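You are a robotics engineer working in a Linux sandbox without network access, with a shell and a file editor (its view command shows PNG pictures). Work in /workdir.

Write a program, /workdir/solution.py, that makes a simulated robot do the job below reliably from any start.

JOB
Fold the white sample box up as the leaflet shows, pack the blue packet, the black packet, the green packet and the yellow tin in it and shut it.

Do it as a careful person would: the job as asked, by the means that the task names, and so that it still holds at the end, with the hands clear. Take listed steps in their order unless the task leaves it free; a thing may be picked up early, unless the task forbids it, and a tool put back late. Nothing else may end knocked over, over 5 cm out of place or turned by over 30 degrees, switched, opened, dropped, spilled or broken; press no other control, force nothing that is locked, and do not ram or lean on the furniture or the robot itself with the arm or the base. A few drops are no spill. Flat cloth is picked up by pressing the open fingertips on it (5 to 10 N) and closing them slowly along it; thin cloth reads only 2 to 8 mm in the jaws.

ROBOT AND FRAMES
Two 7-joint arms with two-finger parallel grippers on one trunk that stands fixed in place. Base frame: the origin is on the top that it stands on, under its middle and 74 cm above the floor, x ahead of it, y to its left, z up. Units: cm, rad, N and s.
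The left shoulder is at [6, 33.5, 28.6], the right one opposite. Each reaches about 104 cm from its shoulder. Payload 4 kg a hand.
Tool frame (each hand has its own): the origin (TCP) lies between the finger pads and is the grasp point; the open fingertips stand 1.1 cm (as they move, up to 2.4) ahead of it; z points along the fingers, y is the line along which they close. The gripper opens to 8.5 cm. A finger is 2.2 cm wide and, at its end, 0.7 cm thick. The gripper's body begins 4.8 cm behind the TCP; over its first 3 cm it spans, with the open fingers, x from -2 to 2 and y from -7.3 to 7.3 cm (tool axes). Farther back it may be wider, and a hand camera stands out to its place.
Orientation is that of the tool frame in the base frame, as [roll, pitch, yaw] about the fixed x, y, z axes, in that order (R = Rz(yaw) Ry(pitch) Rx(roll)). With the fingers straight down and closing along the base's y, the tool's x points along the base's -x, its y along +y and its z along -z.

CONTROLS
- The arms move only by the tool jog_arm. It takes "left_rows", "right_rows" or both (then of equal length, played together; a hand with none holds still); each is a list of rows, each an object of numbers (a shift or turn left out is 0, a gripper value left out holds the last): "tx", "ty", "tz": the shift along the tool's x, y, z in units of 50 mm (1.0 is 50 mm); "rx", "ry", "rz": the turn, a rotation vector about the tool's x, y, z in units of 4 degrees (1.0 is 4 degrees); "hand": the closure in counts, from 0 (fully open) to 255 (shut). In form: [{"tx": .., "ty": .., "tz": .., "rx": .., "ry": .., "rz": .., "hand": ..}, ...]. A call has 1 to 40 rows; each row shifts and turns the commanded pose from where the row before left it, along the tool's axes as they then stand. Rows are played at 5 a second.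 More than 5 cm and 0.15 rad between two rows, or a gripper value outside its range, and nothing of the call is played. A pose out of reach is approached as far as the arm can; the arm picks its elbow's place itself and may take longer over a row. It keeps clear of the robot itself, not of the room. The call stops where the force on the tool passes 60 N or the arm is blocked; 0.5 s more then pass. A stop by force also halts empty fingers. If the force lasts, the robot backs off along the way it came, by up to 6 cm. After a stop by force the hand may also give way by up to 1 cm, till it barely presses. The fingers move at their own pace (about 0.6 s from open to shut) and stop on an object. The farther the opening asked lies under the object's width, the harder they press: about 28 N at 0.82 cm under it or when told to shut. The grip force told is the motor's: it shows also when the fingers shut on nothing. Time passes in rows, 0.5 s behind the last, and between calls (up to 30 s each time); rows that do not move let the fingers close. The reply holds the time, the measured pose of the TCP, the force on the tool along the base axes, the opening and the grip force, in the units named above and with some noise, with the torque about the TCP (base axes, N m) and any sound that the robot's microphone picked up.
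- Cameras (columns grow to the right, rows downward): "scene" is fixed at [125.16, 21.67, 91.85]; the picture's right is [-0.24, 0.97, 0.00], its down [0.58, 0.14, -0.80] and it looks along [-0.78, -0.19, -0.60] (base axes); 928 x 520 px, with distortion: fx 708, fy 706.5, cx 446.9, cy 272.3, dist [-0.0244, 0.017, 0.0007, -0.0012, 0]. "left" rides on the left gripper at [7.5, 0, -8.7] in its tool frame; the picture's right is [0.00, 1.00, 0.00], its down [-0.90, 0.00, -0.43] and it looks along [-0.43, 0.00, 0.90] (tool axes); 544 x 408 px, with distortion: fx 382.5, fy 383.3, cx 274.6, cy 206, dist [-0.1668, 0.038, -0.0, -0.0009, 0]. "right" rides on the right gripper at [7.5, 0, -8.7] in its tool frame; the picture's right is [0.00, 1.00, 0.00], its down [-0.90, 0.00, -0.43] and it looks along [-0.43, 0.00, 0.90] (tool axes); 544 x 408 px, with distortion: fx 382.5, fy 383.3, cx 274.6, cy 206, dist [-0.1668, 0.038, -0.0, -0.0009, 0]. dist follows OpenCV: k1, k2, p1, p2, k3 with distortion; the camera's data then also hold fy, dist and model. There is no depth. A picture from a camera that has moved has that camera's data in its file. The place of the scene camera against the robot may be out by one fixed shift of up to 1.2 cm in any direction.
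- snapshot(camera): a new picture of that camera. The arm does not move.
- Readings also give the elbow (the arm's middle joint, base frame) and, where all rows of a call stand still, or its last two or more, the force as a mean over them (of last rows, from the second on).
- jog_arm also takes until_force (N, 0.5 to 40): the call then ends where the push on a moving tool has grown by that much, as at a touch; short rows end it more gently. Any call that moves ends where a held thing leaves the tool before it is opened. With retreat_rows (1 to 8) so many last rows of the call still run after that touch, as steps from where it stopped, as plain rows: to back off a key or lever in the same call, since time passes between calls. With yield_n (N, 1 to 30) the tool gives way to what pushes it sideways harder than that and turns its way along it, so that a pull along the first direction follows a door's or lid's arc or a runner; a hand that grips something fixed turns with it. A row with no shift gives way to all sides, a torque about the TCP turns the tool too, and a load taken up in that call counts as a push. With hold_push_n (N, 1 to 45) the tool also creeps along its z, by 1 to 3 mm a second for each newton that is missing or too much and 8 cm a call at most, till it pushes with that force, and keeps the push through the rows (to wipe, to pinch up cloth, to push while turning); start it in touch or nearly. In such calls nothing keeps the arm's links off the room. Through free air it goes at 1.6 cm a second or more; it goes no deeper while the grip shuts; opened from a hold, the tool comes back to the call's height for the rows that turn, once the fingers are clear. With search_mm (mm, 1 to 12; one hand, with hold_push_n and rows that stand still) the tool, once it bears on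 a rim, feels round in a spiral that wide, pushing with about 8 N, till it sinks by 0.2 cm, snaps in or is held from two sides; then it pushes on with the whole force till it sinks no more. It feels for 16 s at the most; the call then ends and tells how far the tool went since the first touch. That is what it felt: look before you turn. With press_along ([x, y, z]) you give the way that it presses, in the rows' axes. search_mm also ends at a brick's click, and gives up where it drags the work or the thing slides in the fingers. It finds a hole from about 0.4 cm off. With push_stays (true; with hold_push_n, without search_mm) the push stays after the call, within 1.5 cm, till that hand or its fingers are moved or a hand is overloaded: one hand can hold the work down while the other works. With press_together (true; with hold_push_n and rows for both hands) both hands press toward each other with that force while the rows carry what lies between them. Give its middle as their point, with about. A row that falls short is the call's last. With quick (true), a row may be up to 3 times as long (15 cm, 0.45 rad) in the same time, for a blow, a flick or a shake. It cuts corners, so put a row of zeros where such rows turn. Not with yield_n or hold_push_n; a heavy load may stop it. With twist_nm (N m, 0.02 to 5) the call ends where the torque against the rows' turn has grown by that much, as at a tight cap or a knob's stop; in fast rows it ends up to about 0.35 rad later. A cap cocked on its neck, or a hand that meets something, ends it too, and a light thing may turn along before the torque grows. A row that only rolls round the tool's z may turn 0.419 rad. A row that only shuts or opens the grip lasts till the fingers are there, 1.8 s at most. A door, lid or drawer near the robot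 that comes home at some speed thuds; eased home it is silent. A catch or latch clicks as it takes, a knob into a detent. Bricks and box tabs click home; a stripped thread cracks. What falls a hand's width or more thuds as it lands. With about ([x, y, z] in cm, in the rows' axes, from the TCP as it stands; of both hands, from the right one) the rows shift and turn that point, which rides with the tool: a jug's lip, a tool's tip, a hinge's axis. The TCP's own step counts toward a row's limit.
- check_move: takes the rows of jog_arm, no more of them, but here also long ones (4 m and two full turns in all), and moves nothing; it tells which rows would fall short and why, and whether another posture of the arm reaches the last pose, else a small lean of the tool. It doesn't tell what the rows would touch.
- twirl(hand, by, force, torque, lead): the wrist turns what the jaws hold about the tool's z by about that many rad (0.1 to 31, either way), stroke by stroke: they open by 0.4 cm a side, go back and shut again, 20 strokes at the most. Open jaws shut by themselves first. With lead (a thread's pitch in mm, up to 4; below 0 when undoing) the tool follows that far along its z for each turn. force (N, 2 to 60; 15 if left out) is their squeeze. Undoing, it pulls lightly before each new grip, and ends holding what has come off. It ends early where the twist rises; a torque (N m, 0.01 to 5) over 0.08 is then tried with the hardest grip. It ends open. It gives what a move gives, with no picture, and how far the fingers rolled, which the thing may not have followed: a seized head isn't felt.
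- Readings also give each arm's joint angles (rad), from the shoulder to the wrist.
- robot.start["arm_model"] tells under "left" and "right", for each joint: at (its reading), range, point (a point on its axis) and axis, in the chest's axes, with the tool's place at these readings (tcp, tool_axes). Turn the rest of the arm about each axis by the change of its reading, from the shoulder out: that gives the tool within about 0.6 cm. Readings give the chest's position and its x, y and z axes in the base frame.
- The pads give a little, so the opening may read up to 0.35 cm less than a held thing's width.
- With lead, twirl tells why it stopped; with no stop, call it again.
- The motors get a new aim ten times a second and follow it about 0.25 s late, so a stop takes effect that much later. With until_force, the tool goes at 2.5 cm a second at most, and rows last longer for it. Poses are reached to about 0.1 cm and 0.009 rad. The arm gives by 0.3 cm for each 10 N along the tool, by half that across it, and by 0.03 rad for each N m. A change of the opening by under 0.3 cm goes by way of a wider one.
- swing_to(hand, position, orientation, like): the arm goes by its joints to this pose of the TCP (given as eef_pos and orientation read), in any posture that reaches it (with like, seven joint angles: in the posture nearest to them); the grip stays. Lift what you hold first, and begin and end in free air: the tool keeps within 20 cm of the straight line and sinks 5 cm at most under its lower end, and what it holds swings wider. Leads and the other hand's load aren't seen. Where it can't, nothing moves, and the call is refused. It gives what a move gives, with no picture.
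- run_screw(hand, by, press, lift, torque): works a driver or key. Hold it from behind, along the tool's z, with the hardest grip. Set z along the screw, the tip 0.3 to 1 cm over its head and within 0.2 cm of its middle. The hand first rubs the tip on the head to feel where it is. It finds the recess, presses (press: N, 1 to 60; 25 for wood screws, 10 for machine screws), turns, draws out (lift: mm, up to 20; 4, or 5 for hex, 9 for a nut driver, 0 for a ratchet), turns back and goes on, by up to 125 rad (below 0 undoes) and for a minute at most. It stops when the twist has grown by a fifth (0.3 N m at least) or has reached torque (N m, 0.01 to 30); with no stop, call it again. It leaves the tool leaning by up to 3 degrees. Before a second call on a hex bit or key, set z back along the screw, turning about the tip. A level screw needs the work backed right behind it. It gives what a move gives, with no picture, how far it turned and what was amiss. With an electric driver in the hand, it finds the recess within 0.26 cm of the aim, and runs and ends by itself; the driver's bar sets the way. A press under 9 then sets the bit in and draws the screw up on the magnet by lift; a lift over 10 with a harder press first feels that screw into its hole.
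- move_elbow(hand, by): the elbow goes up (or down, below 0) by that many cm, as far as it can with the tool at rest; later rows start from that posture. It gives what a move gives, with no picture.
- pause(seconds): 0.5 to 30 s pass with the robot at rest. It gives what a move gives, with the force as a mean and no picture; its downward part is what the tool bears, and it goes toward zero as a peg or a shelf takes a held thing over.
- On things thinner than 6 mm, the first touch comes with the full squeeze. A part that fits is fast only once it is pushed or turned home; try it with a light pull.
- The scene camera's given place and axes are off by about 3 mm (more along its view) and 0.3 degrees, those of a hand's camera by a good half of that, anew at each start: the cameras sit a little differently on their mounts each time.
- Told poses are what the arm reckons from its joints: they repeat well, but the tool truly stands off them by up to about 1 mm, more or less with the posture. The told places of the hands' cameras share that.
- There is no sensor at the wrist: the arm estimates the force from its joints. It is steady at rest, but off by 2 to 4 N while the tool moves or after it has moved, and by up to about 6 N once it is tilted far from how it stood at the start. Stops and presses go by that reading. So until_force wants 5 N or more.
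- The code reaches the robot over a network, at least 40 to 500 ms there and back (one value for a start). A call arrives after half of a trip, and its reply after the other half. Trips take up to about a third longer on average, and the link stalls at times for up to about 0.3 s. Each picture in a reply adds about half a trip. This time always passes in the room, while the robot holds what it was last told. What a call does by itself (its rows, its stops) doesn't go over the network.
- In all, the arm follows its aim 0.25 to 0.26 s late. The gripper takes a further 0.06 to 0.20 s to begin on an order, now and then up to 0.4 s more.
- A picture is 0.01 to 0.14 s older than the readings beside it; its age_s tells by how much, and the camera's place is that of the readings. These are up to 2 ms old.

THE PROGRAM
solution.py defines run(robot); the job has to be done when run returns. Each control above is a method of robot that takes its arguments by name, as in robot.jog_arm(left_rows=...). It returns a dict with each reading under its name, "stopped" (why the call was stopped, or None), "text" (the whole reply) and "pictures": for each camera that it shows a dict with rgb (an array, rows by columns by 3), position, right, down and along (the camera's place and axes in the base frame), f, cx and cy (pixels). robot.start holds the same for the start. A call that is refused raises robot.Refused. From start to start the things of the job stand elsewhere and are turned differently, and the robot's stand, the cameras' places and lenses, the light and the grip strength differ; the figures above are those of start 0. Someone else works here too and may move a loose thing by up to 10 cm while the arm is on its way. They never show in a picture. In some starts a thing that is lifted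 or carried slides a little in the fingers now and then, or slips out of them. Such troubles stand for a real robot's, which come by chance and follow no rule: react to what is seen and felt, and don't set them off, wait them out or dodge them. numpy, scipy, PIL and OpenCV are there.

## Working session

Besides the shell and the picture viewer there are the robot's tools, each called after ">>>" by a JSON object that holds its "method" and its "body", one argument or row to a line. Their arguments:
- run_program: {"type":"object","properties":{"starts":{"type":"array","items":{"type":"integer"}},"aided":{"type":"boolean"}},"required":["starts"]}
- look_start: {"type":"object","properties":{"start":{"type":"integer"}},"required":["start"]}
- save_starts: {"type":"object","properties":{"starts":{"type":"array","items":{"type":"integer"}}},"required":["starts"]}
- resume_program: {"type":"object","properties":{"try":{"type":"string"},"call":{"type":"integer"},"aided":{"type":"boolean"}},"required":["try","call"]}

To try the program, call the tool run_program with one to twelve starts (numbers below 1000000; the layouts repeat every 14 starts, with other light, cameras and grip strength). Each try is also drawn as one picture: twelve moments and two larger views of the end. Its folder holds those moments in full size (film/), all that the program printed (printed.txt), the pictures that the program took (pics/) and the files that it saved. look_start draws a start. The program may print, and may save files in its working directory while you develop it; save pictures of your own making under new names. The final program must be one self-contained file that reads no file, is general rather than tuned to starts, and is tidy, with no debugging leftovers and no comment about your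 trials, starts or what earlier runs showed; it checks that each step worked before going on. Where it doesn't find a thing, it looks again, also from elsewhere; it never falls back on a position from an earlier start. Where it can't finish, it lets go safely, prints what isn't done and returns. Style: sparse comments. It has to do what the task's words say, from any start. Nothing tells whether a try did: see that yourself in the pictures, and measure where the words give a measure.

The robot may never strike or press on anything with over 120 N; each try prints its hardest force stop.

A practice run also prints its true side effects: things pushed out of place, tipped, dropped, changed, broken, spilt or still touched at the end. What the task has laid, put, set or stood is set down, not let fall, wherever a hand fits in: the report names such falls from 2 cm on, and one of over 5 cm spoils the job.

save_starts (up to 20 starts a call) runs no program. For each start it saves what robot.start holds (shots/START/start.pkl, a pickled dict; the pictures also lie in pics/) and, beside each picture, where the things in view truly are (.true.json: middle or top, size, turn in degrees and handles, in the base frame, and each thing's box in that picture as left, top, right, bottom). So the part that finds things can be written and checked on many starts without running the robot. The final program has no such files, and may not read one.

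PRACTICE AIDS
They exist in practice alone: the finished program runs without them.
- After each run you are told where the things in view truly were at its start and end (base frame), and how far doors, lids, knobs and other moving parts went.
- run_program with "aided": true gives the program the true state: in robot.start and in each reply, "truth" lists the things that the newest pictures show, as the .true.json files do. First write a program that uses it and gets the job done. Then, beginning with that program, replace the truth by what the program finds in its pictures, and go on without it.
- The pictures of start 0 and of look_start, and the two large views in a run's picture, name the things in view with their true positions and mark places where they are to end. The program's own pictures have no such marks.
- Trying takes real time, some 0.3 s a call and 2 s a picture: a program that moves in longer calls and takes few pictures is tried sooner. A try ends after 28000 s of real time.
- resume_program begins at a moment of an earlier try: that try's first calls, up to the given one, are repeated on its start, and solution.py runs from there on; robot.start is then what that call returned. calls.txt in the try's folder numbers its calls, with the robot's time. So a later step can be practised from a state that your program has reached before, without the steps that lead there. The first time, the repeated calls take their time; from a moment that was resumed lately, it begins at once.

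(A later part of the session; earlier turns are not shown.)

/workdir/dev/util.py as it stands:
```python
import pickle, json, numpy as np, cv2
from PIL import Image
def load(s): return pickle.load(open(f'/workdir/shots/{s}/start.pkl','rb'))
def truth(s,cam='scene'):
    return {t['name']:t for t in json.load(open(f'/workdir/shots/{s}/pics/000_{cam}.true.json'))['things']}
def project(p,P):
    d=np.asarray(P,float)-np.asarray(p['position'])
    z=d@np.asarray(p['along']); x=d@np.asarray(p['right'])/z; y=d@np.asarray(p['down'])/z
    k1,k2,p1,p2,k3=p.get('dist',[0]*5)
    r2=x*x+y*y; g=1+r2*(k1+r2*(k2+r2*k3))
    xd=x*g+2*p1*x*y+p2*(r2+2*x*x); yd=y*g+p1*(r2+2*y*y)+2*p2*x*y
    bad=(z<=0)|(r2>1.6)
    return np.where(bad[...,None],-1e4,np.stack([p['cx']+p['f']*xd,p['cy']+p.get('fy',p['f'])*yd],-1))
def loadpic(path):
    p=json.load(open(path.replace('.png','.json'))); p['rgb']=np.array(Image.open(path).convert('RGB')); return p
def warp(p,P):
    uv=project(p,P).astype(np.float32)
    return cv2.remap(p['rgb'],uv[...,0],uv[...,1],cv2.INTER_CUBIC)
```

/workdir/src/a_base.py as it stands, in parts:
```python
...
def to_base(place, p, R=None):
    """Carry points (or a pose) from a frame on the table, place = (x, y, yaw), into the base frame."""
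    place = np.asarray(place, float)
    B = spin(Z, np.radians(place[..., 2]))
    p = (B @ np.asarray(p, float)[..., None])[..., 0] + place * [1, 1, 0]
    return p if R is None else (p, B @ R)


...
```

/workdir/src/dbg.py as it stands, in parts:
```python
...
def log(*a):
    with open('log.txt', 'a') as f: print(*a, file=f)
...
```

>>> {"method": "run_program", "body": {
  "starts": [14,15,16,18,19,20,22,23,24,25,26,27],
  "aided": true
}}

```text
start 14: the program ran to its end; ended at 60 s after 30 calls; force stops 0; side effects: none; picture: runs/031_start14/film.png
truly, at the start (base frame, cm): white sample box middle [17.6, -13.6, 0.2], turned 115.0 degrees; blue packet middle [28.2, 15.9, 1.0], turned -103.0 degrees; white sample box inside top [17.4, -13.7, 0.3], turned 115.0 degrees; black packet middle [39.5, 23.5, 0.9], turned 2.0 degrees; green packet middle [36.0, 2.6, 1.0], turned 130.0 degrees; yellow tin middle [47.4, 7.4, 0.9], turned -61.0 degrees; white sample box left front ear middle [31.6, -19.5, 0.2], turned to -0.0 degrees (shut 90.0, open 0.0); white sample box inner wall middle [32.1, -6.9, 0.2], turned to -0.0 degrees (shut 90.0, open 0.0); white sample box wall top middle [29.5, -8.1, 0.2], turned to -0.0 degrees (shut 90.0, open 0.0); white sample box front wall middle [26.9, -9.3, 0.2], turned to -0.0 degrees (shut 90.0, open 0.0); white sample box left side middle [22.3, -23.8, 0.2], turned to 0.0 degrees (shut 90.0, open 0.0); white sample box right front ear middle [22.2, 0.9, 0.2], turned to -0.0 degrees (shut 90.0, open 0.0)
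truly, at the end (base frame, cm): white sample box middle [17.6, -13.6, 0.2], turned 115.0 degrees; blue packet middle [28.2, 15.9, 1.0], turned -103.0 degrees; white sample box inside top [17.4, -13.7, 0.3], turned 115.0 degrees; black packet middle [39.5, 23.5, 0.9], turned 2.0 degrees; green packet middle [36.0, 2.6, 1.0], turned 130.0 degrees; yellow tin middle [47.4, 7.4, 0.9], turned -61.0 degrees; white sample box left front ear middle [31.6, -19.5, 0.2], turned to -0.0 degrees (shut 90.0, open 0.0); white sample box left side middle [22.3, -23.8, 0.2], turned to 0.0 degrees (shut 90.0, open 0.0)
truly, parts that move: white sample box left front ear turns from 90 (shut) to 0 (open) degrees: -0 at the start, -0 to -0 on the way, -0 at the end; white sample box inner wall turns from 90 (shut) to 0 (open) degrees: -0 at the start, -0 to -0 on the way, -0 at the end; white sample box wall top turns from 90 (shut) to 0 (open) degrees: -0 at the start, -0 to -0 on the way, -0 at the end; white sample box front wall turns from 90 (shut) to 0 (open) degrees: -0 at the start, -0 to -0 on the way, -0 at the end; white sample box left side turns from 90 (shut) to 0 (open) degrees: 0 at the start, 0 to 0 on the way, 0 at the end; white sample box right front ear turns from 90 (shut) to 0 (open) degrees: -0 at the start, -0 to -0 on the way, -0 at the end; white sample box left back ear turns from 90 (shut) to 0 (open) degrees: 0 at the start, 0 to 0 on the way, 0 at the end; white sample box back wall turns from 90 (shut) to 0 (open) degrees: -0 at the start, -0 to -0 on the way, -0 at the end

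start 15: the program ran to its end; ended at 83 s after 31 calls; force stops 0; side effects: none; picture: runs/031_start15/film.png
truly, at the start (base frame, cm): white sample box middle [17.0, -4.1, 0.2], turned -160.0 degrees; blue packet middle [24.3, 20.4, 1.0], turned 63.0 degrees; white sample box inside top [17.1, -4.2, 0.3], turned -160.0 degrees; black packet middle [17.2, 39.5, 0.9], turned 168.0 degrees; green packet middle [8.2, 20.2, 1.0], turned -164.0 degrees; yellow tin middle [17.1, 29.1, 0.9], turned 103.0 degrees; white sample box left side middle [27.5, -0.2, 0.2], turned to -0.0 degrees (shut 90.0, open 0.0); white sample box left back ear middle [31.1, -9.7, 0.2], turned to 0.0 degrees (shut 90.0, open 0.0); white sample box left front ear middle [23.9, 9.4, 0.2], turned to -0.0 degrees (shut 90.0, open 0.0); white sample box left lid wing middle [33.6, -19.5, 0.2], turned to -0.0 degrees (shut 90.0, open 0.0); white sample box back wall middle [20.6, -13.7, 0.2], turned to -0.0 degrees (shut 90.0, open 0.0); white sample box front wall middle [13.5, 5.5, 0.2], turned to -0.0 degrees (shut 90.0, open 0.0); white sample box wall top middle [12.4, 8.2, 0.2], turned to -0.0 degrees (shut 90.0, open 0.0); white sample box lid middle [24.0, -22.7, 0.2], turned to -0.0 degrees (shut 90.0, open 0.0); white sample box inner wall middle [11.4, 10.9, 0.2], turned to -0.0 degrees (shut 90.0, open 0.0); white sample box right side middle [6.5, -8.0, 0.2], turned to -0.0 degrees (shut 90.0, open 0.0)
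truly, at the end (base frame, cm): white sample box middle [17.0, -4.1, 0.2], turned -160.0 degrees; blue packet middle [24.3, 20.4, 1.0], turned 63.0 degrees; white sample box inside top [17.1, -4.2, 0.3], turned -160.0 degrees; black packet middle [17.2, 39.5, 0.9], turned 168.0 degrees; green packet middle [8.2, 20.2, 1.0], turned -164.0 degrees; yellow tin middle [17.1, 29.1, 0.9], turned 103.0 degrees; white sample box lid flap middle [27.2, -31.4, 0.2], turned to 0.0 degrees (shut 90.0, open 0.0); white sample box left lid wing middle [33.6, -19.5, 0.2], turned to -0.0 degrees (shut 90.0, open 0.0); white sample box lid middle [24.0, -22.7, 0.2], turned to -0.0 degrees (shut 90.0, open 0.0)
truly, parts that move: white sample box left side turns from 90 (shut) to 0 (open) degrees: -0 at the start, -0 to -0 on the way, -0 at the end; white sample box left back ear turns from 90 (shut) to 0 (open) degrees: 0 at the start, 0 to 0 on the way, 0 at the end; white sample box left front ear turns from 90 (shut) to 0 (open) degrees: -0 at the start, -0 to -0 on the way, -0 at the end; white sample box left lid wing turns from 90 (shut) to 0 (open) degrees: -0 at the start, -0 to -0 on the way, -0 at the end; white sample box back wall turns from 90 (shut) to 0 (open) degrees: -0 at the start, -0 to -0 on the way, -0 at the end; white sample box front wall turns from 90 (shut) to 0 (open) degrees: -0 at the start, -0 to -0 on the way, -0 at the end; white sample box wall top turns from 90 (shut) to 0 (open) degrees: -0 at the start, -0 to -0 on the way, -0 at the end; white sample box lid turns from 90 (shut) to 0 (open) degrees: -0 at the start, -0 to -0 on the way, -0 at the end

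start 16: the program ran to its end; ended at 73 s after 31 calls; force stops 0; side effects: none; picture: runs/031_start16/film.png
truly, at the start (base frame, cm): white sample box middle [53.2, 14.3, 0.2], turned -175.0 degrees; blue packet middle [46.5, 48.9, 1.0], turned 28.0 degrees; white sample box inside top [53.2, 14.1, 0.3], turned -175.0 degrees; black packet middle [48.5, 38.6, 0.9], turned 121.0 degrees; green packet middle [58.2, 46.3, 1.0], turned 162.0 degrees; yellow tin middle [58.8, 56.2, 0.9], turned -67.0 degrees; leaflet middle [20.0, -5.5, 13.3], turned 94.0 degrees; white sample box right back ear middle [42.9, 3.2, 0.2], turned to 0.0 degrees (shut 90.0, open 0.0); white sample box right lid wing middle [44.7, -6.7, 0.2], turned to 0.0 degrees (shut 90.0, open 0.0); white sample box right side middle [42.0, 13.4, 0.2], turned to -0.0 degrees (shut 90.0, open 0.0); white sample box back wall middle [54.0, 4.1, 0.2], turned to -0.0 degrees (shut 90.0, open 0.0); white sample box inner wall middle [51.9, 30.2, 0.2], turned to -0.0 degrees (shut 90.0, open 0.0); white sample box lid middle [54.8, -5.6, 0.2], turned to -0.0 degrees (shut 90.0, open 0.0); white sample box wall top middle [52.1, 27.4, 0.2], turned to -0.0 degrees (shut 90.0, open 0.0); white sample box right front ear middle [41.2, 23.6, 0.2], turned to -0.0 degrees (shut 90.0, open 0.0); white sample box front wall middle [52.3, 24.5, 0.2], turned to -0.0 degrees (shut 90.0, open 0.0)
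truly, at the end (base frame, cm): white sample box middle [53.2, 14.3, 0.2], turned -175.0 degrees; blue packet middle [46.5, 48.9, 1.0], turned 28.0 degrees; white sample box inside top [53.2, 14.1, 0.3], turned -175.0 degrees; black packet middle [48.5, 38.6, 0.9], turned 121.0 degrees; green packet middle [58.2, 46.3, 1.0], turned 162.0 degrees; yellow tin middle [58.8, 56.2, 0.9], turned -67.0 degrees; black nozzle holder middle [37.0, -43.0, 2.6], turned -90.0 degrees; red suction cup middle [43.0, -34.0, 0.9], turned -90.0 degrees; green seal ring middle [49.0, -43.0, 1.5], turned -90.0 degrees; seal rest middle [49.0, -43.0, 0.8], turned 90.0 degrees; white sample box inner wall middle [51.9, 30.2, 0.2], turned to -0.0 degrees (shut 90.0, open 0.0); white sample box right front ear middle [41.2, 23.6, 0.2], turned to -0.0 degrees (shut 90.0, open 0.0); white sample box wall top middle [52.1, 27.4, 0.2], turned to -0.0 degrees (shut 90.0, open 0.0); white sample box front wall middle [52.3, 24.5, 0.2], turned to -0.0 degrees (shut 90.0, open 0.0); grey end plate middle [41.0, -64.0, 1.8], turned 90.0 degrees
truly, parts that move: white sample box right back ear turns from 90 (shut) to 0 (open) degrees: 0 at the start, 0 to 0 on the way, 0 at the end; white sample box right lid wing turns from 90 (shut) to 0 (open) degrees: 0 at the start, 0 to 0 on the way, 0 at the end; white sample box right side turns from 90 (shut) to 0 (open) degrees: -0 at the start, -0 to -0 on the way, -0 at the end; white sample box back wall turns from 90 (shut) to 0 (open) degrees: -0 at the start, -0 to -0 on the way, -0 at the end; white sample box inner wall turns from 90 (shut) to 0 (open) degrees: -0 at the start, -0 to -0 on the way, -0 at the end; white sample box lid turns from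 90 (shut) to 0 (open) degrees: -0 at the start, -0 to -0 on the way, -0 at the end; white sample box wall top turns from 90 (shut) to 0 (open) degrees: -0 at the start, -0 to -0 on the way, -0 at the end; white sample box right front ear turns from 90 (shut) to 0 (open) degrees: -0 at the start, -0 to -0 on the way, -0 at the end

start 18: the program ran to its end; ended at 43 s after 22 calls; force stops 0; side effects: none; picture: runs/031_start18/film.png
truly, at the start (base frame, cm): white sample box middle [23.4, -28.4, 0.2], turned 43.0 degrees; blue packet middle [43.9, -49.1, 1.0], turned -65.0 degrees; white sample box inside top [23.3, -28.2, 0.3], turned 43.0 degrees; black packet middle [36.5, -51.3, 0.9], turned -43.0 degrees; green packet middle [45.0, -19.1, 1.0], turned 74.0 degrees; yellow tin middle [25.6, -57.4, 0.9], turned 0.0 degrees; white sample box right front ear middle [38.6, -28.1, 0.2], turned to -0.0 degrees (shut 90.0, open 0.0); white sample box inner wall middle [34.4, -40.0, 0.2], turned to -0.0 degrees (shut 90.0, open 0.0); white sample box wall top middle [32.4, -37.9, 0.2], turned to -0.0 degrees (shut 90.0, open 0.0); white sample box front wall middle [30.4, -35.8, 0.2], turned to -0.0 degrees (shut 90.0, open 0.0); white sample box right side middle [31.6, -20.7, 0.2], turned to -0.0 degrees (shut 90.0, open 0.0); leaflet middle [27.0, 8.3, 13.3], turned -55.0 degrees; white sample box left front ear middle [22.3, -43.5, 0.2], turned to -0.0 degrees (shut 90.0, open 0.0); white sample box right back ear middle [24.5, -13.3, 0.2], turned to 0.0 degrees (shut 90.0, open 0.0); white sample box left side middle [15.3, -36.1, 0.2], turned to 0.0 degrees (shut 90.0, open 0.0); white sample box back wall middle [16.4, -20.9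, 0.2], turned to -0.0 degrees (shut 90.0, open 0.0)
truly, at the end (base frame, cm): white sample box middle [23.4, -28.4, 0.2], turned 43.0 degrees; blue packet middle [43.9, -49.1, 1.0], turned -65.0 degrees; white sample box inside top [23.3, -28.2, 0.3], turned 43.0 degrees; black packet middle [36.5, -51.3, 0.9], turned -43.0 degrees; green packet middle [45.0, -19.1, 1.0], turned 74.0 degrees; yellow tin middle [25.6, -57.4, 0.9], turned 0.0 degrees; white sample box inner wall middle [34.4, -40.0, 0.2], turned to -0.0 degrees (shut 90.0, open 0.0); white sample box wall top middle [32.4, -37.9, 0.2], turned to -0.0 degrees (shut 90.0, open 0.0); white sample box front wall middle [30.4, -35.8, 0.2], turned to -0.0 degrees (shut 90.0, open 0.0); white sample box right front ear middle [38.6, -28.1, 0.2], turned to -0.0 degrees (shut 90.0, open 0.0); white sample box left front ear middle [22.3, -43.5, 0.2], turned to -0.0 degrees (shut 90.0, open 0.0); white sample box right side middle [31.6, -20.7, 0.2], turned to -0.0 degrees (shut 90.0, open 0.0)
truly, parts that move: white sample box right front ear turns from 90 (shut) to 0 (open) degrees: -0 at the start, -0 to -0 on the way, -0 at the end; white sample box inner wall turns from 90 (shut) to 0 (open) degrees: -0 at the start, -0 to -0 on the way, -0 at the end; white sample box wall top turns from 90 (shut) to 0 (open) degrees: -0 at the start, -0 to -0 on the way, -0 at the end; white sample box front wall turns from 90 (shut) to 0 (open) degrees: -0 at the start, -0 to -0 on the way, -0 at the end; white sample box right side turns from 90 (shut) to 0 (open) degrees: -0 at the start, -0 to -0 on the way, -0 at the end; white sample box left front ear turns from 90 (shut) to 0 (open) degrees: -0 at the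 start, -0 to -0 on the way, -0 at the end; white sample box right back ear turns from 90 (shut) to 0 (open) degrees: 0 at the start, 0 to 0 on the way, 0 at the end; white sample box left side turns from 90 (shut) to 0 (open) degrees: 0 at the start, 0 to 0 on the way, 0 at the end

start 19: the simulator could not run this start; take another

start 20: the program ran to its end; ended at 77 s after 32 calls; force stops 0; side effects: none; picture: runs/031_start20/film.png
truly, at the start (base frame, cm): white sample box middle [51.4, 2.6, 0.2], turned -157.0 degrees; blue packet middle [55.5, 30.8, 1.0], turned 26.0 degrees; white sample box inside top [51.5, 2.4, 0.3], turned -157.0 degrees; black packet middle [55.7, 39.6, 0.9], turned 57.0 degrees; green packet middle [41.2, 34.3, 1.0], turned 163.0 degrees; yellow tin middle [31.4, 30.2, 0.9], turned -103.0 degrees; leaflet middle [18.5, -4.0, 13.3], turned 88.0 degrees; white sample box right side middle [41.1, -1.8, 0.2], turned to -0.0 degrees (shut 90.0, open 0.0); white sample box right front ear middle [37.1, 7.6, 0.2], turned to -0.0 degrees (shut 90.0, open 0.0); white sample box right back ear middle [45.1, -11.2, 0.2], turned to 0.0 degrees (shut 90.0, open 0.0); white sample box front wall middle [47.4, 12.0, 0.2], turned to -0.0 degrees (shut 90.0, open 0.0); white sample box back wall middle [55.4, -6.8, 0.2], turned to -0.0 degrees (shut 90.0, open 0.0); white sample box wall top middle [46.3, 14.6, 0.2], turned to -0.0 degrees (shut 90.0, open 0.0); white sample box inner wall middle [45.2, 17.3, 0.2], turned to -0.0 degrees (shut 90.0, open 0.0); white sample box right lid wing middle [50.0, -20.0, 0.2], turned to 0.0 degrees (shut 90.0, open 0.0); white sample box left front ear middle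 [57.7, 16.4, 0.2], turned to -0.0 degrees (shut 90.0, open 0.0)
truly, at the end (base frame, cm): white sample box middle [51.4, 2.6, 0.2], turned -157.0 degrees; blue packet middle [55.5, 30.8, 1.0], turned 26.0 degrees; white sample box inside top [51.5, 2.4, 0.3], turned -157.0 degrees; black packet middle [55.7, 39.6, 0.9], turned 57.0 degrees; green packet middle [41.2, 34.3, 1.0], turned 163.0 degrees; yellow tin middle [31.4, 30.2, 0.9], turned -103.0 degrees; red suction cup middle [43.0, -44.0, 0.9], turned -90.0 degrees; black nozzle holder middle [37.0, -53.0, 2.6], turned -90.0 degrees; green seal ring middle [49.0, -53.0, 1.5], turned -90.0 degrees; seal rest middle [49.0, -53.0, 0.8], turned 90.0 degrees; white sample box right lid wing middle [50.0, -20.0, 0.2], turned to 0.0 degrees (shut 90.0, open 0.0); white sample box inner wall middle [45.2, 17.3, 0.2], turned to -0.0 degrees (shut 90.0, open 0.0)
truly, parts that move: white sample box right side turns from 90 (shut) to 0 (open) degrees: -0 at the start, -0 to -0 on the way, -0 at the end; white sample box right front ear turns from 90 (shut) to 0 (open) degrees: -0 at the start, -0 to -0 on the way, -0 at the end; white sample box right back ear turns from 90 (shut) to 0 (open) degrees: 0 at the start, 0 to 0 on the way, 0 at the end; white sample box front wall turns from 90 (shut) to 0 (open) degrees: -0 at the start, -0 to -0 on the way, -0 at the end; white sample box back wall turns from 90 (shut) to 0 (open) degrees: -0 at the start, -0 to -0 on the way, -0 at the end; white sample box wall top turns from 90 (shut) to 0 (open) degrees: -0 at the start, -0 to -0 on the way, -0 at the end; white sample box inner wall turns from 90 (shut) to 0 (open) degrees: -0 at the start, -0 to -0 on the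 way, -0 at the end; white sample box right lid wing turns from 90 (shut) to 0 (open) degrees: 0 at the start, 0 to 0 on the way, 0 at the end

start 22: the program ran to its end; ended at 73 s after 31 calls; force stops 0; side effects: none; picture: runs/031_start22/film.png
truly, at the start (base frame, cm): white sample box middle [23.9, 0.4, 0.2], turned 161.0 degrees; blue packet middle [46.9, 22.1, 1.0], turned -132.0 degrees; white sample box inside top [23.8, 0.2, 0.3], turned 161.0 degrees; black packet middle [39.3, 15.0, 0.9], turned 98.0 degrees; green packet middle [23.9, 27.3, 1.0], turned -176.0 degrees; yellow tin middle [41.2, 29.8, 0.9], turned 13.0 degrees; white sample box left front ear middle [37.8, 6.4, 0.2], turned to -0.0 degrees (shut 90.0, open 0.0); white sample box left side middle [34.5, -3.3, 0.2], turned to 0.0 degrees (shut 90.0, open 0.0); white sample box front wall middle [27.2, 10.1, 0.2], turned to -0.0 degrees (shut 90.0, open 0.0); white sample box wall top middle [28.1, 12.8, 0.2], turned to -0.0 degrees (shut 90.0, open 0.0); white sample box inner wall middle [29.1, 15.5, 0.2], turned to -0.0 degrees (shut 90.0, open 0.0); white sample box left back ear middle [31.1, -12.9, 0.2], turned to 0.0 degrees (shut 90.0, open 0.0); white sample box back wall middle [20.5, -9.3, 0.2], turned to -0.0 degrees (shut 90.0, open 0.0); white sample box right front ear middle [16.6, 13.7, 0.2], turned to -0.0 degrees (shut 90.0, open 0.0); white sample box right side middle [13.3, 4.1, 0.2], turned to -0.0 degrees (shut 90.0, open 0.0); white sample box left lid wing middle [26.9, -22.1, 0.2], turned to 0.0 degrees (shut 90.0, open 0.0)
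truly, at the end (base frame, cm): white sample box middle [23.9, 0.4, 0.2], turned 161.0 degrees; blue packet middle [46.9, 22.1, 1.0], turned -132.0 degrees; white sample box inside top [23.8, 0.2, 0.3], turned 161.0 degrees; black packet middle [39.3, 15.0, 0.9], turned 98.0 degrees; green packet middle [23.9, 27.3, 1.0], turned -176.0 degrees; yellow tin middle [41.2, 29.8, 0.9], turned 13.0 degrees; white sample box left lid wing middle [26.9, -22.1, 0.2], turned to 0.0 degrees (shut 90.0, open 0.0)
truly, parts that move: white sample box left front ear turns from 90 (shut) to 0 (open) degrees: -0 at the start, -0 to -0 on the way, -0 at the end; white sample box left side turns from 90 (shut) to 0 (open) degrees: 0 at the start, 0 to 0 on the way, 0 at the end; white sample box front wall turns from 90 (shut) to 0 (open) degrees: -0 at the start, -0 to -0 on the way, -0 at the end; white sample box wall top turns from 90 (shut) to 0 (open) degrees: -0 at the start, -0 to -0 on the way, -0 at the end; white sample box inner wall turns from 90 (shut) to 0 (open) degrees: -0 at the start, -0 to -0 on the way, -0 at the end; white sample box left back ear turns from 90 (shut) to 0 (open) degrees: 0 at the start, 0 to 0 on the way, 0 at the end; white sample box back wall turns from 90 (shut) to 0 (open) degrees: -0 at the start, -0 to -0 on the way, -0 at the end; white sample box right front ear turns from 90 (shut) to 0 (open) degrees: -0 at the start, -0 to -0 on the way, -0 at the end

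start 23: the program ran to its end; ended at 71 s after 29 calls; force stops 0; side effects: none; picture: runs/031_start23/film.png
truly, at the start (base frame, cm): white sample box middle [50.6, 11.6, 0.2], turned 160.0 degrees; blue packet middle [59.4, 45.3, 1.0], turned -92.0 degrees; white sample box inside top [50.6, 11.4, 0.3], turned 160.0 degrees; black packet middle [52.9, 36.4, 0.9], turned 36.0 degrees; green packet middle [32.2, 41.6, 1.0], turned -13.0 degrees; yellow tin middle [50.1, 53.6, 0.9], turned -165.0 degrees; leaflet middle [19.9, -4.7, 13.3], turned 92.0 degrees; white sample box right back ear middle [36.7, 5.8, 0.2], turned to 0.0 degrees (shut 90.0, open 0.0); white sample box right lid wing middle [34.2, -4.1, 0.2], turned to 0.0 degrees (shut 90.0, open 0.0); white sample box back wall middle [47.2, 2.0, 0.2], turned to -0.0 degrees (shut 90.0, open 0.0); white sample box lid middle [43.9, -7.2, 0.2], turned to -0.0 degrees (shut 90.0, open 0.0); white sample box right side middle [40.1, 15.4, 0.2], turned to -0.0 degrees (shut 90.0, open 0.0); white sample box lid flap middle [40.8, -15.9, 0.2], turned to 0.0 degrees (shut 90.0, open 0.0); white sample box left lid wing middle [53.4, -10.9, 0.2], turned to 0.0 degrees (shut 90.0, open 0.0); white sample box left back ear middle [57.7, -1.8, 0.2], turned to 0.0 degrees (shut 90.0, open 0.0); white sample box right front ear middle [43.5, 25.0, 0.2], turned to -0.0 degrees (shut 90.0, open 0.0)
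truly, at the end (base frame, cm): white sample box middle [50.6, 11.6, 0.2], turned 160.0 degrees; blue packet middle [59.4, 45.3, 1.0], turned -92.0 degrees; white sample box inside top [50.6, 11.4, 0.3], turned 160.0 degrees; black packet middle [52.9, 36.4, 0.9], turned 36.0 degrees; green packet middle [32.2, 41.6, 1.0], turned -13.0 degrees; yellow tin middle [50.1, 53.6, 0.9], turned -165.0 degrees; black nozzle holder middle [37.0, -43.0, 2.6], turned -90.0 degrees; red suction cup middle [43.0, -34.0, 0.9], turned -90.0 degrees; green seal ring middle [49.0, -43.0, 1.5], turned -90.0 degrees; seal rest middle [49.0, -43.0, 0.8], turned 90.0 degrees; white sample box right front ear middle [43.5, 25.0, 0.2], turned to -0.0 degrees (shut 90.0, open 0.0); white sample box inner wall middle [56.0, 26.6, 0.2], turned to -0.0 degrees (shut 90.0, open 0.0); grey end plate middle [41.0, -64.0, 1.8], turned 90.0 degrees; white sample box wall top middle [55.0, 23.9, 0.2], turned to -0.0 degrees (shut 90.0, open 0.0); white sample box front wall middle [54.1, 21.2, 0.2], turned to -0.0 degrees (shut 90.0, open 0.0); white sample box lid flap middle [40.8, -15.9, 0.2], turned to 0.0 degrees (shut 90.0, open 0.0)
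truly, parts that move: white sample box right back ear turns from 90 (shut) to 0 (open) degrees: 0 at the start, 0 to 0 on the way, 0 at the end; white sample box right lid wing turns from 90 (shut) to 0 (open) degrees: 0 at the start, 0 to 0 on the way, 0 at the end; white sample box back wall turns from 90 (shut) to 0 (open) degrees: -0 at the start, -0 to -0 on the way, -0 at the end; white sample box lid turns from 90 (shut) to 0 (open) degrees: -0 at the start, -0 to -0 on the way, -0 at the end; white sample box right side turns from 90 (shut) to 0 (open) degrees: -0 at the start, -0 to -0 on the way, -0 at the end; white sample box lid flap turns from 90 (shut) to 0 (open) degrees: 0 at the start, 0 to 0 on the way, 0 at the end; white sample box left lid wing turns from 90 (shut) to 0 (open) degrees: 0 at the start, 0 to 0 on the way, 0 at the end; white sample box left back ear turns from 90 (shut) to 0 (open) degrees: 0 at the start, 0 to 0 on the way, 0 at the end

start 24: the program ran to its end; ended at 41 s after 22 calls; force stops 0; side effects: none; picture: runs/031_start24/film.png
truly, at the start (base frame, cm): white sample box middle [12.2, -15.3, 0.2], turned 145.0 degrees; blue packet middle [39.7, 2.4, 1.0], turned 106.0 degrees; white sample box inside top [12.1, -15.4, 0.3], turned 145.0 degrees; black packet middle [4.0, 10.5, 0.9], turned -104.0 degrees; green packet middle [32.0, 9.2, 1.0], turned 93.0 degrees; yellow tin middle [26.0, 16.2, 0.9], turned 25.0 degrees; white sample box left front ear middle [27.2, -13.4, 0.2], turned to -0.0 degrees (shut 90.0, open 0.0); white sample box left side middle [21.3, -21.8, 0.2], turned to 0.0 degrees (shut 90.0, open 0.0); white sample box inner wall middle [21.4, -2.2, 0.2], turned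 to -0.0 degrees (shut 90.0, open 0.0); white sample box left back ear middle [15.4, -30.1, 0.2], turned to 0.0 degrees (shut 90.0, open 0.0); white sample box wall top middle [19.7, -4.6, 0.2], turned to -0.0 degrees (shut 90.0, open 0.0)
truly, at the end (base frame, cm): white sample box middle [12.2, -15.3, 0.2], turned 145.0 degrees; blue packet middle [39.7, 2.4, 1.0], turned 106.0 degrees; white sample box inside top [12.1, -15.4, 0.3], turned 145.0 degrees; black packet middle [4.0, 10.5, 0.9], turned -104.0 degrees; green packet middle [32.0, 9.2, 1.0], turned 93.0 degrees; yellow tin middle [26.0, 16.2, 0.9], turned 25.0 degrees
truly, parts that move: white sample box left front ear turns from 90 (shut) to 0 (open) degrees: -0 at the start, -0 to -0 on the way, -0 at the end; white sample box left side turns from 90 (shut) to 0 (open) degrees: 0 at the start, 0 to 0 on the way, 0 at the end; white sample box inner wall turns from 90 (shut) to 0 (open) degrees: -0 at the start, -0 to -0 on the way, -0 at the end; white sample box left back ear turns from 90 (shut) to 0 (open) degrees: 0 at the start, 0 to 0 on the way, 0 at the end; white sample box wall top turns from 90 (shut) to 0 (open) degrees: -0 at the start, -0 to -0 on the way, -0 at the end; white sample box front wall turns from 90 (shut) to 0 (open) degrees: -0 at the start, -0 to -0 on the way, -0 at the end

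start 25: the program ran to its end; ended at 80 s after 31 calls; force stops 0; side effects: none; picture: runs/031_start25/film.png
truly, at the start (base frame, cm): white sample box middle [19.9, -7.7, 0.2], turned -161.0 degrees; blue packet middle [28.6, 16.1, 1.0], turned 104.0 degrees; white sample box inside top [19.9, -7.9, 0.3], turned -161.0 degrees; black packet middle [27.9, 28.1, 0.9], turned -35.0 degrees; green packet middle [1.5, 24.2, 1.0], turned -175.0 degrees; yellow tin middle [17.9, 22.7, 0.9], turned 79.0 degrees; white sample box left side middle [30.5, -4.1, 0.2], turned to 0.0 degrees (shut 90.0, open 0.0); white sample box left front ear middle [27.2, 5.6, 0.2], turned to -0.0 degrees (shut 90.0, open 0.0); white sample box left back ear middle [33.8, -13.8, 0.2], turned to 0.0 degrees (shut 90.0, open 0.0); white sample box front wall middle [16.6, 2.0, 0.2], turned to -0.0 degrees (shut 90.0, open 0.0); white sample box wall top middle [15.7, 4.7, 0.2], turned to -0.0 degrees (shut 90.0, open 0.0); white sample box inner wall middle [14.8, 7.4, 0.2], turned to -0.0 degrees (shut 90.0, open 0.0); white sample box back wall middle [23.2, -17.4, 0.2], turned to -0.0 degrees (shut 90.0, open 0.0); white sample box left lid wing middle [36.0, -23.6, 0.2], turned to 0.0 degrees (shut 90.0, open 0.0); white sample box lid middle [26.3, -26.6, 0.2], turned to -0.0 degrees (shut 90.0, open 0.0); white sample box right side middle [9.3, -11.3, 0.2], turned to -0.0 degrees (shut 90.0, open 0.0)
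truly, at the end (base frame, cm): white sample box middle [19.9, -7.7, 0.2], turned -161.0 degrees; blue packet middle [28.6, 16.1, 1.0], turned 104.0 degrees; white sample box inside top [19.9, -7.9, 0.3], turned -161.0 degrees; black packet middle [27.9, 28.1, 0.9], turned -35.0 degrees; green packet middle [1.5, 24.2, 1.0], turned -175.0 degrees; yellow tin middle [17.9, 22.7, 0.9], turned 79.0 degrees; white sample box lid flap middle [29.2, -35.3, 0.2], turned to 0.0 degrees (shut 90.0, open 0.0); white sample box left lid wing middle [36.0, -23.6, 0.2], turned to 0.0 degrees (shut 90.0, open 0.0); white sample box lid middle [26.3, -26.6, 0.2], turned to -0.0 degrees (shut 90.0, open 0.0)
truly, parts that move: white sample box left side turns from 90 (shut) to 0 (open) degrees: 0 at the start, 0 to 0 on the way, 0 at the end; white sample box left front ear turns from 90 (shut) to 0 (open) degrees: -0 at the start, -0 to -0 on the way, -0 at the end; white sample box left back ear turns from 90 (shut) to 0 (open) degrees: 0 at the start, 0 to 0 on the way, 0 at the end; white sample box front wall turns from 90 (shut) to 0 (open) degrees: -0 at the start, -0 to -0 on the way, -0 at the end; white sample box wall top turns from 90 (shut) to 0 (open) degrees: -0 at the start, -0 to -0 on the way, -0 at the end; white sample box inner wall turns from 90 (shut) to 0 (open) degrees: -0 at the start, -0 to -0 on the way, -0 at the end; white sample box back wall turns from 90 (shut) to 0 (open) degrees: -0 at the start, -0 to -0 on the way, -0 at the end; white sample box left lid wing turns from 90 (shut) to 0 (open) degrees: 0 at the start, 0 to 0 on the way, 0 at the end

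start 26: the program ran to its end; ended at 45 s after 20 calls; force stops 0; side effects: none; picture: runs/031_start26/film.png
truly, at the start (base frame, cm): white sample box middle [10.7, -12.7, 0.2], turned 142.0 degrees; blue packet middle [33.4, -12.9, 1.0], turned -136.0 degrees; white sample box inside top [10.6, -12.8, 0.3], turned 142.0 degrees; black packet middle [12.2, 11.3, 0.9], turned -162.0 degrees; green packet middle [26.6, 7.0, 1.0], turned -69.0 degrees; yellow tin middle [35.1, -2.1, 0.9], turned 135.0 degrees; white sample box left front ear middle [25.9, -11.4, 0.2], turned to -0.0 degrees (shut 90.0, open 0.0); white sample box left side middle [19.6, -19.5, 0.2], turned to 0.0 degrees (shut 90.0, open 0.0); white sample box inner wall middle [20.5, -0.1, 0.2], turned to -0.0 degrees (shut 90.0, open 0.0); white sample box wall top middle [18.8, -2.3, 0.2], turned to -0.0 degrees (shut 90.0, open 0.0)
truly, at the end (base frame, cm): white sample box middle [10.7, -12.7, 0.2], turned 142.0 degrees; blue packet middle [33.4, -12.9, 1.0], turned -136.0 degrees; white sample box inside top [10.6, -12.8, 0.3], turned 142.0 degrees; black packet middle [12.2, 11.3, 0.9], turned -162.0 degrees; green packet middle [26.6, 7.0, 1.0], turned -69.0 degrees; yellow tin middle [35.1, -2.1, 0.9], turned 135.0 degrees
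truly, parts that move: white sample box left front ear turns from 90 (shut) to 0 (open) degrees: -0 at the start, -0 to -0 on the way, -0 at the end; white sample box left side turns from 90 (shut) to 0 (open) degrees: 0 at the start, 0 to 0 on the way, 0 at the end; white sample box inner wall turns from 90 (shut) to 0 (open) degrees: -0 at the start, -0 to -0 on the way, -0 at the end; white sample box wall top turns from 90 (shut) to 0 (open) degrees: -0 at the start, -0 to -0 on the way, -0 at the end; white sample box left back ear turns from 90 (shut) to 0 (open) degrees: 0 at the start, 0 to 0 on the way, 0 at the end

start 27: the program ran to its end; ended at 67 s after 30 calls; force stops 0; side effects: none; picture: runs/031_start27/film.png
truly, at the start (base frame, cm): white sample box middle [47.9, 13.3, 0.2], turned -173.0 degrees; blue packet middle [37.2, 46.2, 1.0], turned -60.0 degrees; white sample box inside top [48.0, 13.1, 0.3], turned -173.0 degrees; black packet middle [45.3, 37.4, 0.9], turned -130.0 degrees; green packet middle [55.3, 44.0, 1.0], turned 177.0 degrees; yellow tin middle [57.2, 52.9, 0.9], turned -38.0 degrees; leaflet middle [17.4, 0.6, 13.3], turned 92.0 degrees; white sample box right back ear middle [38.1, 1.8, 0.2], turned to 0.0 degrees (shut 90.0, open 0.0); white sample box right side middle [36.8, 11.9, 0.2], turned to -0.0 degrees (shut 90.0, open 0.0); white sample box back wall middle [49.2, 3.1, 0.2], turned to -0.0 degrees (shut 90.0, open 0.0); white sample box right lid wing middle [40.3, -8.1, 0.2], turned to 0.0 degrees (shut 90.0, open 0.0); white sample box lid middle [50.4, -6.5, 0.2], turned to -0.0 degrees (shut 90.0, open 0.0); white sample box right front ear middle [35.6, 22.1, 0.2], turned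 to -0.0 degrees (shut 90.0, open 0.0); white sample box front wall middle [46.7, 23.4, 0.2], turned to -0.0 degrees (shut 90.0, open 0.0); white sample box left back ear middle [60.3, 4.5, 0.2], turned to 0.0 degrees (shut 90.0, open 0.0); white sample box wall top middle [46.3, 26.3, 0.2], turned to -0.0 degrees (shut 90.0, open 0.0)
truly, at the end (base frame, cm): white sample box middle [47.9, 13.3, 0.2], turned -173.0 degrees; blue packet middle [37.2, 46.2, 1.0], turned -60.0 degrees; white sample box inside top [48.0, 13.1, 0.3], turned -173.0 degrees; black packet middle [45.3, 37.4, 0.9], turned -130.0 degrees; green packet middle [55.3, 44.0, 1.0], turned 177.0 degrees; yellow tin middle [57.2, 52.9, 0.9], turned -38.0 degrees; black nozzle holder middle [37.0, -43.0, 2.6], turned -90.0 degrees; red suction cup middle [43.0, -34.0, 0.9], turned -90.0 degrees; green seal ring middle [49.0, -43.0, 1.5], turned -90.0 degrees; seal rest middle [49.0, -43.0, 0.8], turned 90.0 degrees; white sample box inner wall middle [46.0, 29.1, 0.2], turned to -0.0 degrees (shut 90.0, open 0.0); white sample box wall top middle [46.3, 26.3, 0.2], turned to -0.0 degrees (shut 90.0, open 0.0); white sample box front wall middle [46.7, 23.4, 0.2], turned to -0.0 degrees (shut 90.0, open 0.0); white sample box right front ear middle [35.6, 22.1, 0.2], turned to -0.0 degrees (shut 90.0, open 0.0); grey end plate middle [41.0, -64.0, 1.8], turned 90.0 degrees; white sample box left front ear middle [57.8, 24.8, 0.2], turned to -0.0 degrees (shut 90.0, open 0.0)
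truly, parts that move: white sample box right back ear turns from 90 (shut) to 0 (open) degrees: 0 at the start, 0 to 0 on the way, 0 at the end; white sample box right side turns from 90 (shut) to 0 (open) degrees: -0 at the start, -0 to -0 on the way, -0 at the end; white sample box back wall turns from 90 (shut) to 0 (open) degrees: -0 at the start, -0 to -0 on the way, -0 at the end; white sample box right lid wing turns from 90 (shut) to 0 (open) degrees: 0 at the start, 0 to 0 on the way, 0 at the end; white sample box lid turns from 90 (shut) to 0 (open) degrees: -0 at the start, -0 to -0 on the way, -0 at the end; white sample box right front ear turns from 90 (shut) to 0 (open) degrees: -0 at the start, -0 to -0 on the way, -0 at the end; white sample box front wall turns from 90 (shut) to 0 (open) degrees: -0 at the start, -0 to -0 on the way, -0 at the end; white sample box left back ear turns from 90 (shut) to 0 (open) degrees: 0 at the start, 0 to 0 on the way, 0 at the end
```

```bash
cd /workdir; cat runs/031_start15/log.txt | cut -c1-190; cat runs/031_start*/log.txt | grep '>>' | cut -c1-200| sort | uniq -c | head; ls runs/031_start19 runs/030_start5 2>&1 | head -20; cat runs/031_start15/calls.txt | cut -c1-120 | tail -8
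```

```text
0 left 16.7 [-0.03 -0.12 -0.34  1.66 -0.04  1.59  2.25] [-0.45 -0.12 -0.    1.67  0.    1.59  2.16] [0.85 1.9  0.1 ]
0 right 16.7 [ 0.43  0.02 -0.87  1.55  0.01  1.59  0.95] [-0.39  0.03 -0.    1.53 -0.    1.59  1.  ] [-0.33 -0.74  0.06]
1 left 21.1 [-0.16  0.26 -0.45  1.29  0.1   1.62  0.99] [-0.49  0.23 -0.    1.3  -0.01  1.62  1.08] [-1.86 -3.08  0.26]
1 right 21.1 [ 0.86  0.38 -0.56  1.13  0.2   1.68  0.87] [0.53 0.37 0.   1.11 0.   1.67 1.05] [ 2.11 -4.43  0.27]
2 left 31.5 [ 0.08  0.47 -0.03  0.95  0.02  1.72  0.06] [0.05 0.46 0.   0.95 0.   1.72 0.05] [ 0.01 -0.55  0.04]
2 right 31.5 [ 0.8  -0.14 -0.3   1.68 -0.05  1.58 -2.12] [ 0.45 -0.12  0.    1.67 -0.    1.58 -2.16] [-0.95  1.8   0.06]
3 left 35.9 [ 0.18  0.02  0.23  1.54  0.    1.58 -0.99] [ 0.39  0.02  0.    1.54  0.    1.58 -1.01] [-0.1   0.13  0.05]
3 right 35.9 [ 0.74  0.23 -0.36  1.31  0.08  1.63 -1.18] [ 0.5   0.24  0.    1.29  0.    1.63 -1.08] [ 1.   -2.1   0.01]
   >> 17 move_elbow right hand out of reach, approached as far as the arm can: row 1
4 left 44.2 [-0.42  0.37 -0.16  1.1   0.05  1.67 -1.08] [-0.53  0.37 -0.    1.1  -0.01  1.67 -1.05] [-0.9  -1.42 -0.05]
4 right 44.2 [ 0.21  0.48 -0.55  0.97  0.25  1.75 -0.23] [-0.05  0.46 -0.    0.96  0.    1.72 -0.05] [-0.82 -5.07  0.54]
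   >> 22 move_elbow left hand out of reach, approached as far as the arm can: row 1
-70 left 57.4 [-1.03  0.37 -0.46  1.33  0.16  1.48  1.02] [-1.34  0.34 -0.    1.33  0.    1.47  1.16] [-4.93 -0.72  0.3 ]
70 left 63.3 [-1.23  0.33  0.04  1.35 -0.01  1.46 -1.14] [-1.21  0.34 -0.    1.33 -0.    1.47 -1.15] [-0.05 -0.05 -0.16]
-70 right 68.0 [ 1.11 -0.07 -0.13  1.82 -0.01  1.38  1.12] [ 0.99 -0.05  0.    1.81  0.    1.38  1.12] [-0.48  0.29  0.03]
70 right 73.7 [ 1.37 -0.06 -0.17  1.81 -0.02  1.39 -1.1 ] [ 1.2  -0.05  0.    1.8  -0.01  1.39 -1.11] [-0.68  0.33  0.04]
80.6 [-0.2   0.07  0.45  1.55 -0.03  1.52  0.24]
82.9 [ 0.13  0.07  0.08  1.54 -0.    1.52  0.21] [0.19 0.08 0.   1.55 0.   1.52 0.19]
      1    >> 10 move_elbow left hand out of reach, approached as far as the arm can: row 1
      1    >> 11 move_elbow left hand out of reach, approached as far as the arm can: row 1
      1    >> 11 move_elbow right hand out of reach, approached as far as the arm can: row 1
      1    >> 12 move_elbow left hand out of reach, approached as far as the arm can: row 1
      1    >> 14 move_elbow right hand out of reach, approached as far as the arm can: row 1
      3    >> 17 move_elbow right hand out of reach, approached as far as the arm can: row 1
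      1    >> 18 move_elbow right hand out of reach, approached as far as the arm can: row 1
      1    >> 19 move_elbow right hand out of reach, approached as far as the arm can: row 1
      2    >> 21 move_elbow left hand out of reach, approached as far as the arm can: row 1
      2    >> 22 move_elbow left hand out of reach, approached as far as the arm can: row 1
ls: cannot access 'runs/031_start19': No such file or directory
runs/030_start5:
calls.txt
film
film.png
log.txt
pics
printed.txt
solution.py
24 63.3 s jog_arm
25 63.6 s snapshot
26 68.0 s jog_arm
27 68.3 s snapshot
28 73.7 s jog_arm
29 74.0 s snapshot
30 80.6 s jog_arm
31 82.9 s swing_to
```

```bash
cd /workdir/dev; cat > data.py <<'E'
import pickle,glob,numpy as np,json
from util import *
BOX={0:(17.6,-13.6,115),1:(17,-4.1,-160),2:(53.2,14.3,-175),3:(52.5,17,176),4:(23.4,-28.4,43),5:(13.4,-16.3,33),6:(51.4,2.6,-157),7:(52.2,13.5,177),8:(23.9,.4,161),9:(50.6,11.6,160),10:(12.2,-15.3,145),11:(19.9,-7.7,-161),12:(10.7,-12.7,142),13:(47.9,13.3,-173)}
def surveys():
    for f in sorted(glob.glob('/workdir/runs/031_start*/survey.pkl')):
        s=int(f.split('start')[1].split('/')[0]); pics,T=pickle.load(open(f,'rb')); yield s,pics,T
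E
cat > t.py <<'E'
exec(open('../src/a_base.py').read())
from data import *
np.set_printoptions(precision=2,suppress=True,linewidth=170)
for s,pics,T in surveys():
    b=BOX[s%14]; row=[]
    g=np.mgrid[-6:6:.5,-6:25:.5].reshape(2,-1).T; ins=to_base(b,np.c_[g,.3+0*g[:,0]])
    g=np.array([(x,y) for x in(-15.5,15.5) for y in np.arange(-12,25,.3)]+[(x,y) for y in(-20,33) for x in np.arange(-8,8,.3)]); out=to_base(b,np.c_[g,0*g[:,0]])
    for cam in('scene','left','right'):
        C=[];Tb=[];I={k:[] for k in('blue packet','green packet','black packet','yellow tin')}
        for p in pics:
            if p['cam']!=cam: continue
            def px(P):
                uv=project(p,P); H,W=p['rgb'].shape[:2]; ok=(uv[:,0]>0)&(uv[:,0]<W-1)&(uv[:,1]>0)&(uv[:,1]<(H-1 if cam=='scene' else 250)); uv=uv[ok].astype(int); return p['rgb'][uv[:,1],uv[:,0]].astype(float)
            C+=list(px(ins)); t=px(out); Tb+=list(t[(t[:,0]>t[:,1])&(t[:,0]>t[:,2]*1.08)])
            for k in I:
                I[k]+=list(px(np.array(T[k]['centre'])+[0,0,.9]+np.c_[np.mgrid[-1.2:1.2:.3,-1.2:1.2:.3].reshape(2,-1).T,np.zeros(64)]))
        ch=lambda c:np.log((np.array(c)[:,[0,2]]+6)/(np.array(c)[:,[1]]+6))
        c0=np.median(ch(C),0)
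        if s in(14,15,16,18,24):
            print(s,cam,'card',np.median(C,0),c0,'tab',np.median(Tb,0),np.median(ch(Tb),0)-c0,*[(k[:5],np.median(np.max(v,1)).round(),np.median(ch(v),0)-c0) for k,v in I.items() if v])
        else: print(s,cam,np.median(C,0),c0,np.median(ch(Tb),0)-c0)
E
python3 t.py | sed 's/array//g; s/np.float64//g'
```

```text
14 scene card [211. 202. 186.] [ 0.04 -0.08] tab [174. 156. 132.] [ 0.1  -0.11] ('blue ', (138.0), ([-0.34,  0.37])) ('green', (140.0), ([-0.46, -0.27])) ('black', (61.0), ([0.01, 0.05])) ('yello', (238.0), ([ 0.21, -1.29]))
14 left card [191. 188. 178.] [ 0.02 -0.06] tab [184. 161. 137.] [ 0.11 -0.11] ('blue ', (160.0), ([-0.31,  0.32])) ('green', (137.0), ([-0.37, -0.22])) ('black', (99.0), ([-0.  ,  0.04])) ('yello', (211.0), ([ 0.2 , -0.85]))
14 right card [181. 177. 167.] [ 0.02 -0.06] tab [169. 148. 125.] [ 0.11 -0.1 ] ('green', (152.0), ([-0.24, -0.15])) ('black', (162.0), ([-0.02,  0.09])) ('yello', (201.0), ([ 0.18, -0.64]))
15 scene card [232. 229. 205.] [ 0.01 -0.1 ] tab [200. 176. 143.] [ 0.1  -0.09] ('blue ', (188.0), ([-0.16,  0.23])) ('green', (31.0), ([-0.01, -0.1 ])) ('black', (110.0), ([0.02, 0.09])) ('yello', (108.0), ([ 0.14, -0.25]))
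15 left card [199. 186. 162.] [ 0.07 -0.13] tab [181. 151. 117.] [ 0.11 -0.11] ('blue ', (142.0), ([-0.25,  0.28])) ('green', (146.0), ([-0.24, -0.12])) ('black', (152.0), ([-0.  ,  0.05])) ('yello', (183.0), ([ 0.2, -0.9]))
15 right card [233. 224. 200.] [ 0.04 -0.11] tab [202. 172. 137.] [ 0.12 -0.11] ('blue ', (226.0), ([-0.09,  0.17])) ('green', (155.0), ([-0.29, -0.17]))
16 scene card [199. 193. 181.] [ 0.03 -0.06] tab [173. 150. 128.] [ 0.11 -0.1 ] ('blue ', (199.0), ([0.04, 0.04])) ('green', (138.0), ([-0.33, -0.23])) ('black', (56.0), ([0.01, 0.06])) ('yello', (219.0), ([ 0.17, -0.55]))
16 left card [160. 152. 143.] [ 0.05 -0.06] tab [141. 118.  97.] [ 0.12 -0.12] ('blue ', (115.0), ([-0.3 ,  0.32])) ('green', (98.0), ([-0.36, -0.24])) ('black', (51.0), ([0.01, 0.03])) ('yello', (173.0), ([ 0.17, -0.51]))
16 right card [195. 195. 184.] [ 0.   -0.06] tab [164. 146. 122.] [ 0.11 -0.11] ('black', (128.0), ([0., 0.]))
18 scene card [251. 235. 217.] [ 0.06 -0.08] tab [226.  193.5 164. ] [ 0.13 -0.11] ('blue ', (194.0), ([-0.31,  0.32])) ('green', (166.0), ([-0.28, -0.2 ])) ('black', (102.0), ([0.03, 0.03])) ('yello', (245.0), ([ 0.17, -1.02]))Traceback (most recent call last):
  File "/workdir/dev/t.py", line 18, in <module>
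    c0=np.median(ch(C),0)
                 ~~^^^
  File "/workdir/dev/t.py", line 17, in <lambda>
    ch=lambda c:np.log((np.array(c)[:,[0,2]]+6)/(np.array(c)[:,[1]]+6))
                        ~~~~~~~~~~~^^^^^^^^^
IndexError: too many indices for array: array is 1-dimensional, but 2 were indexed
```

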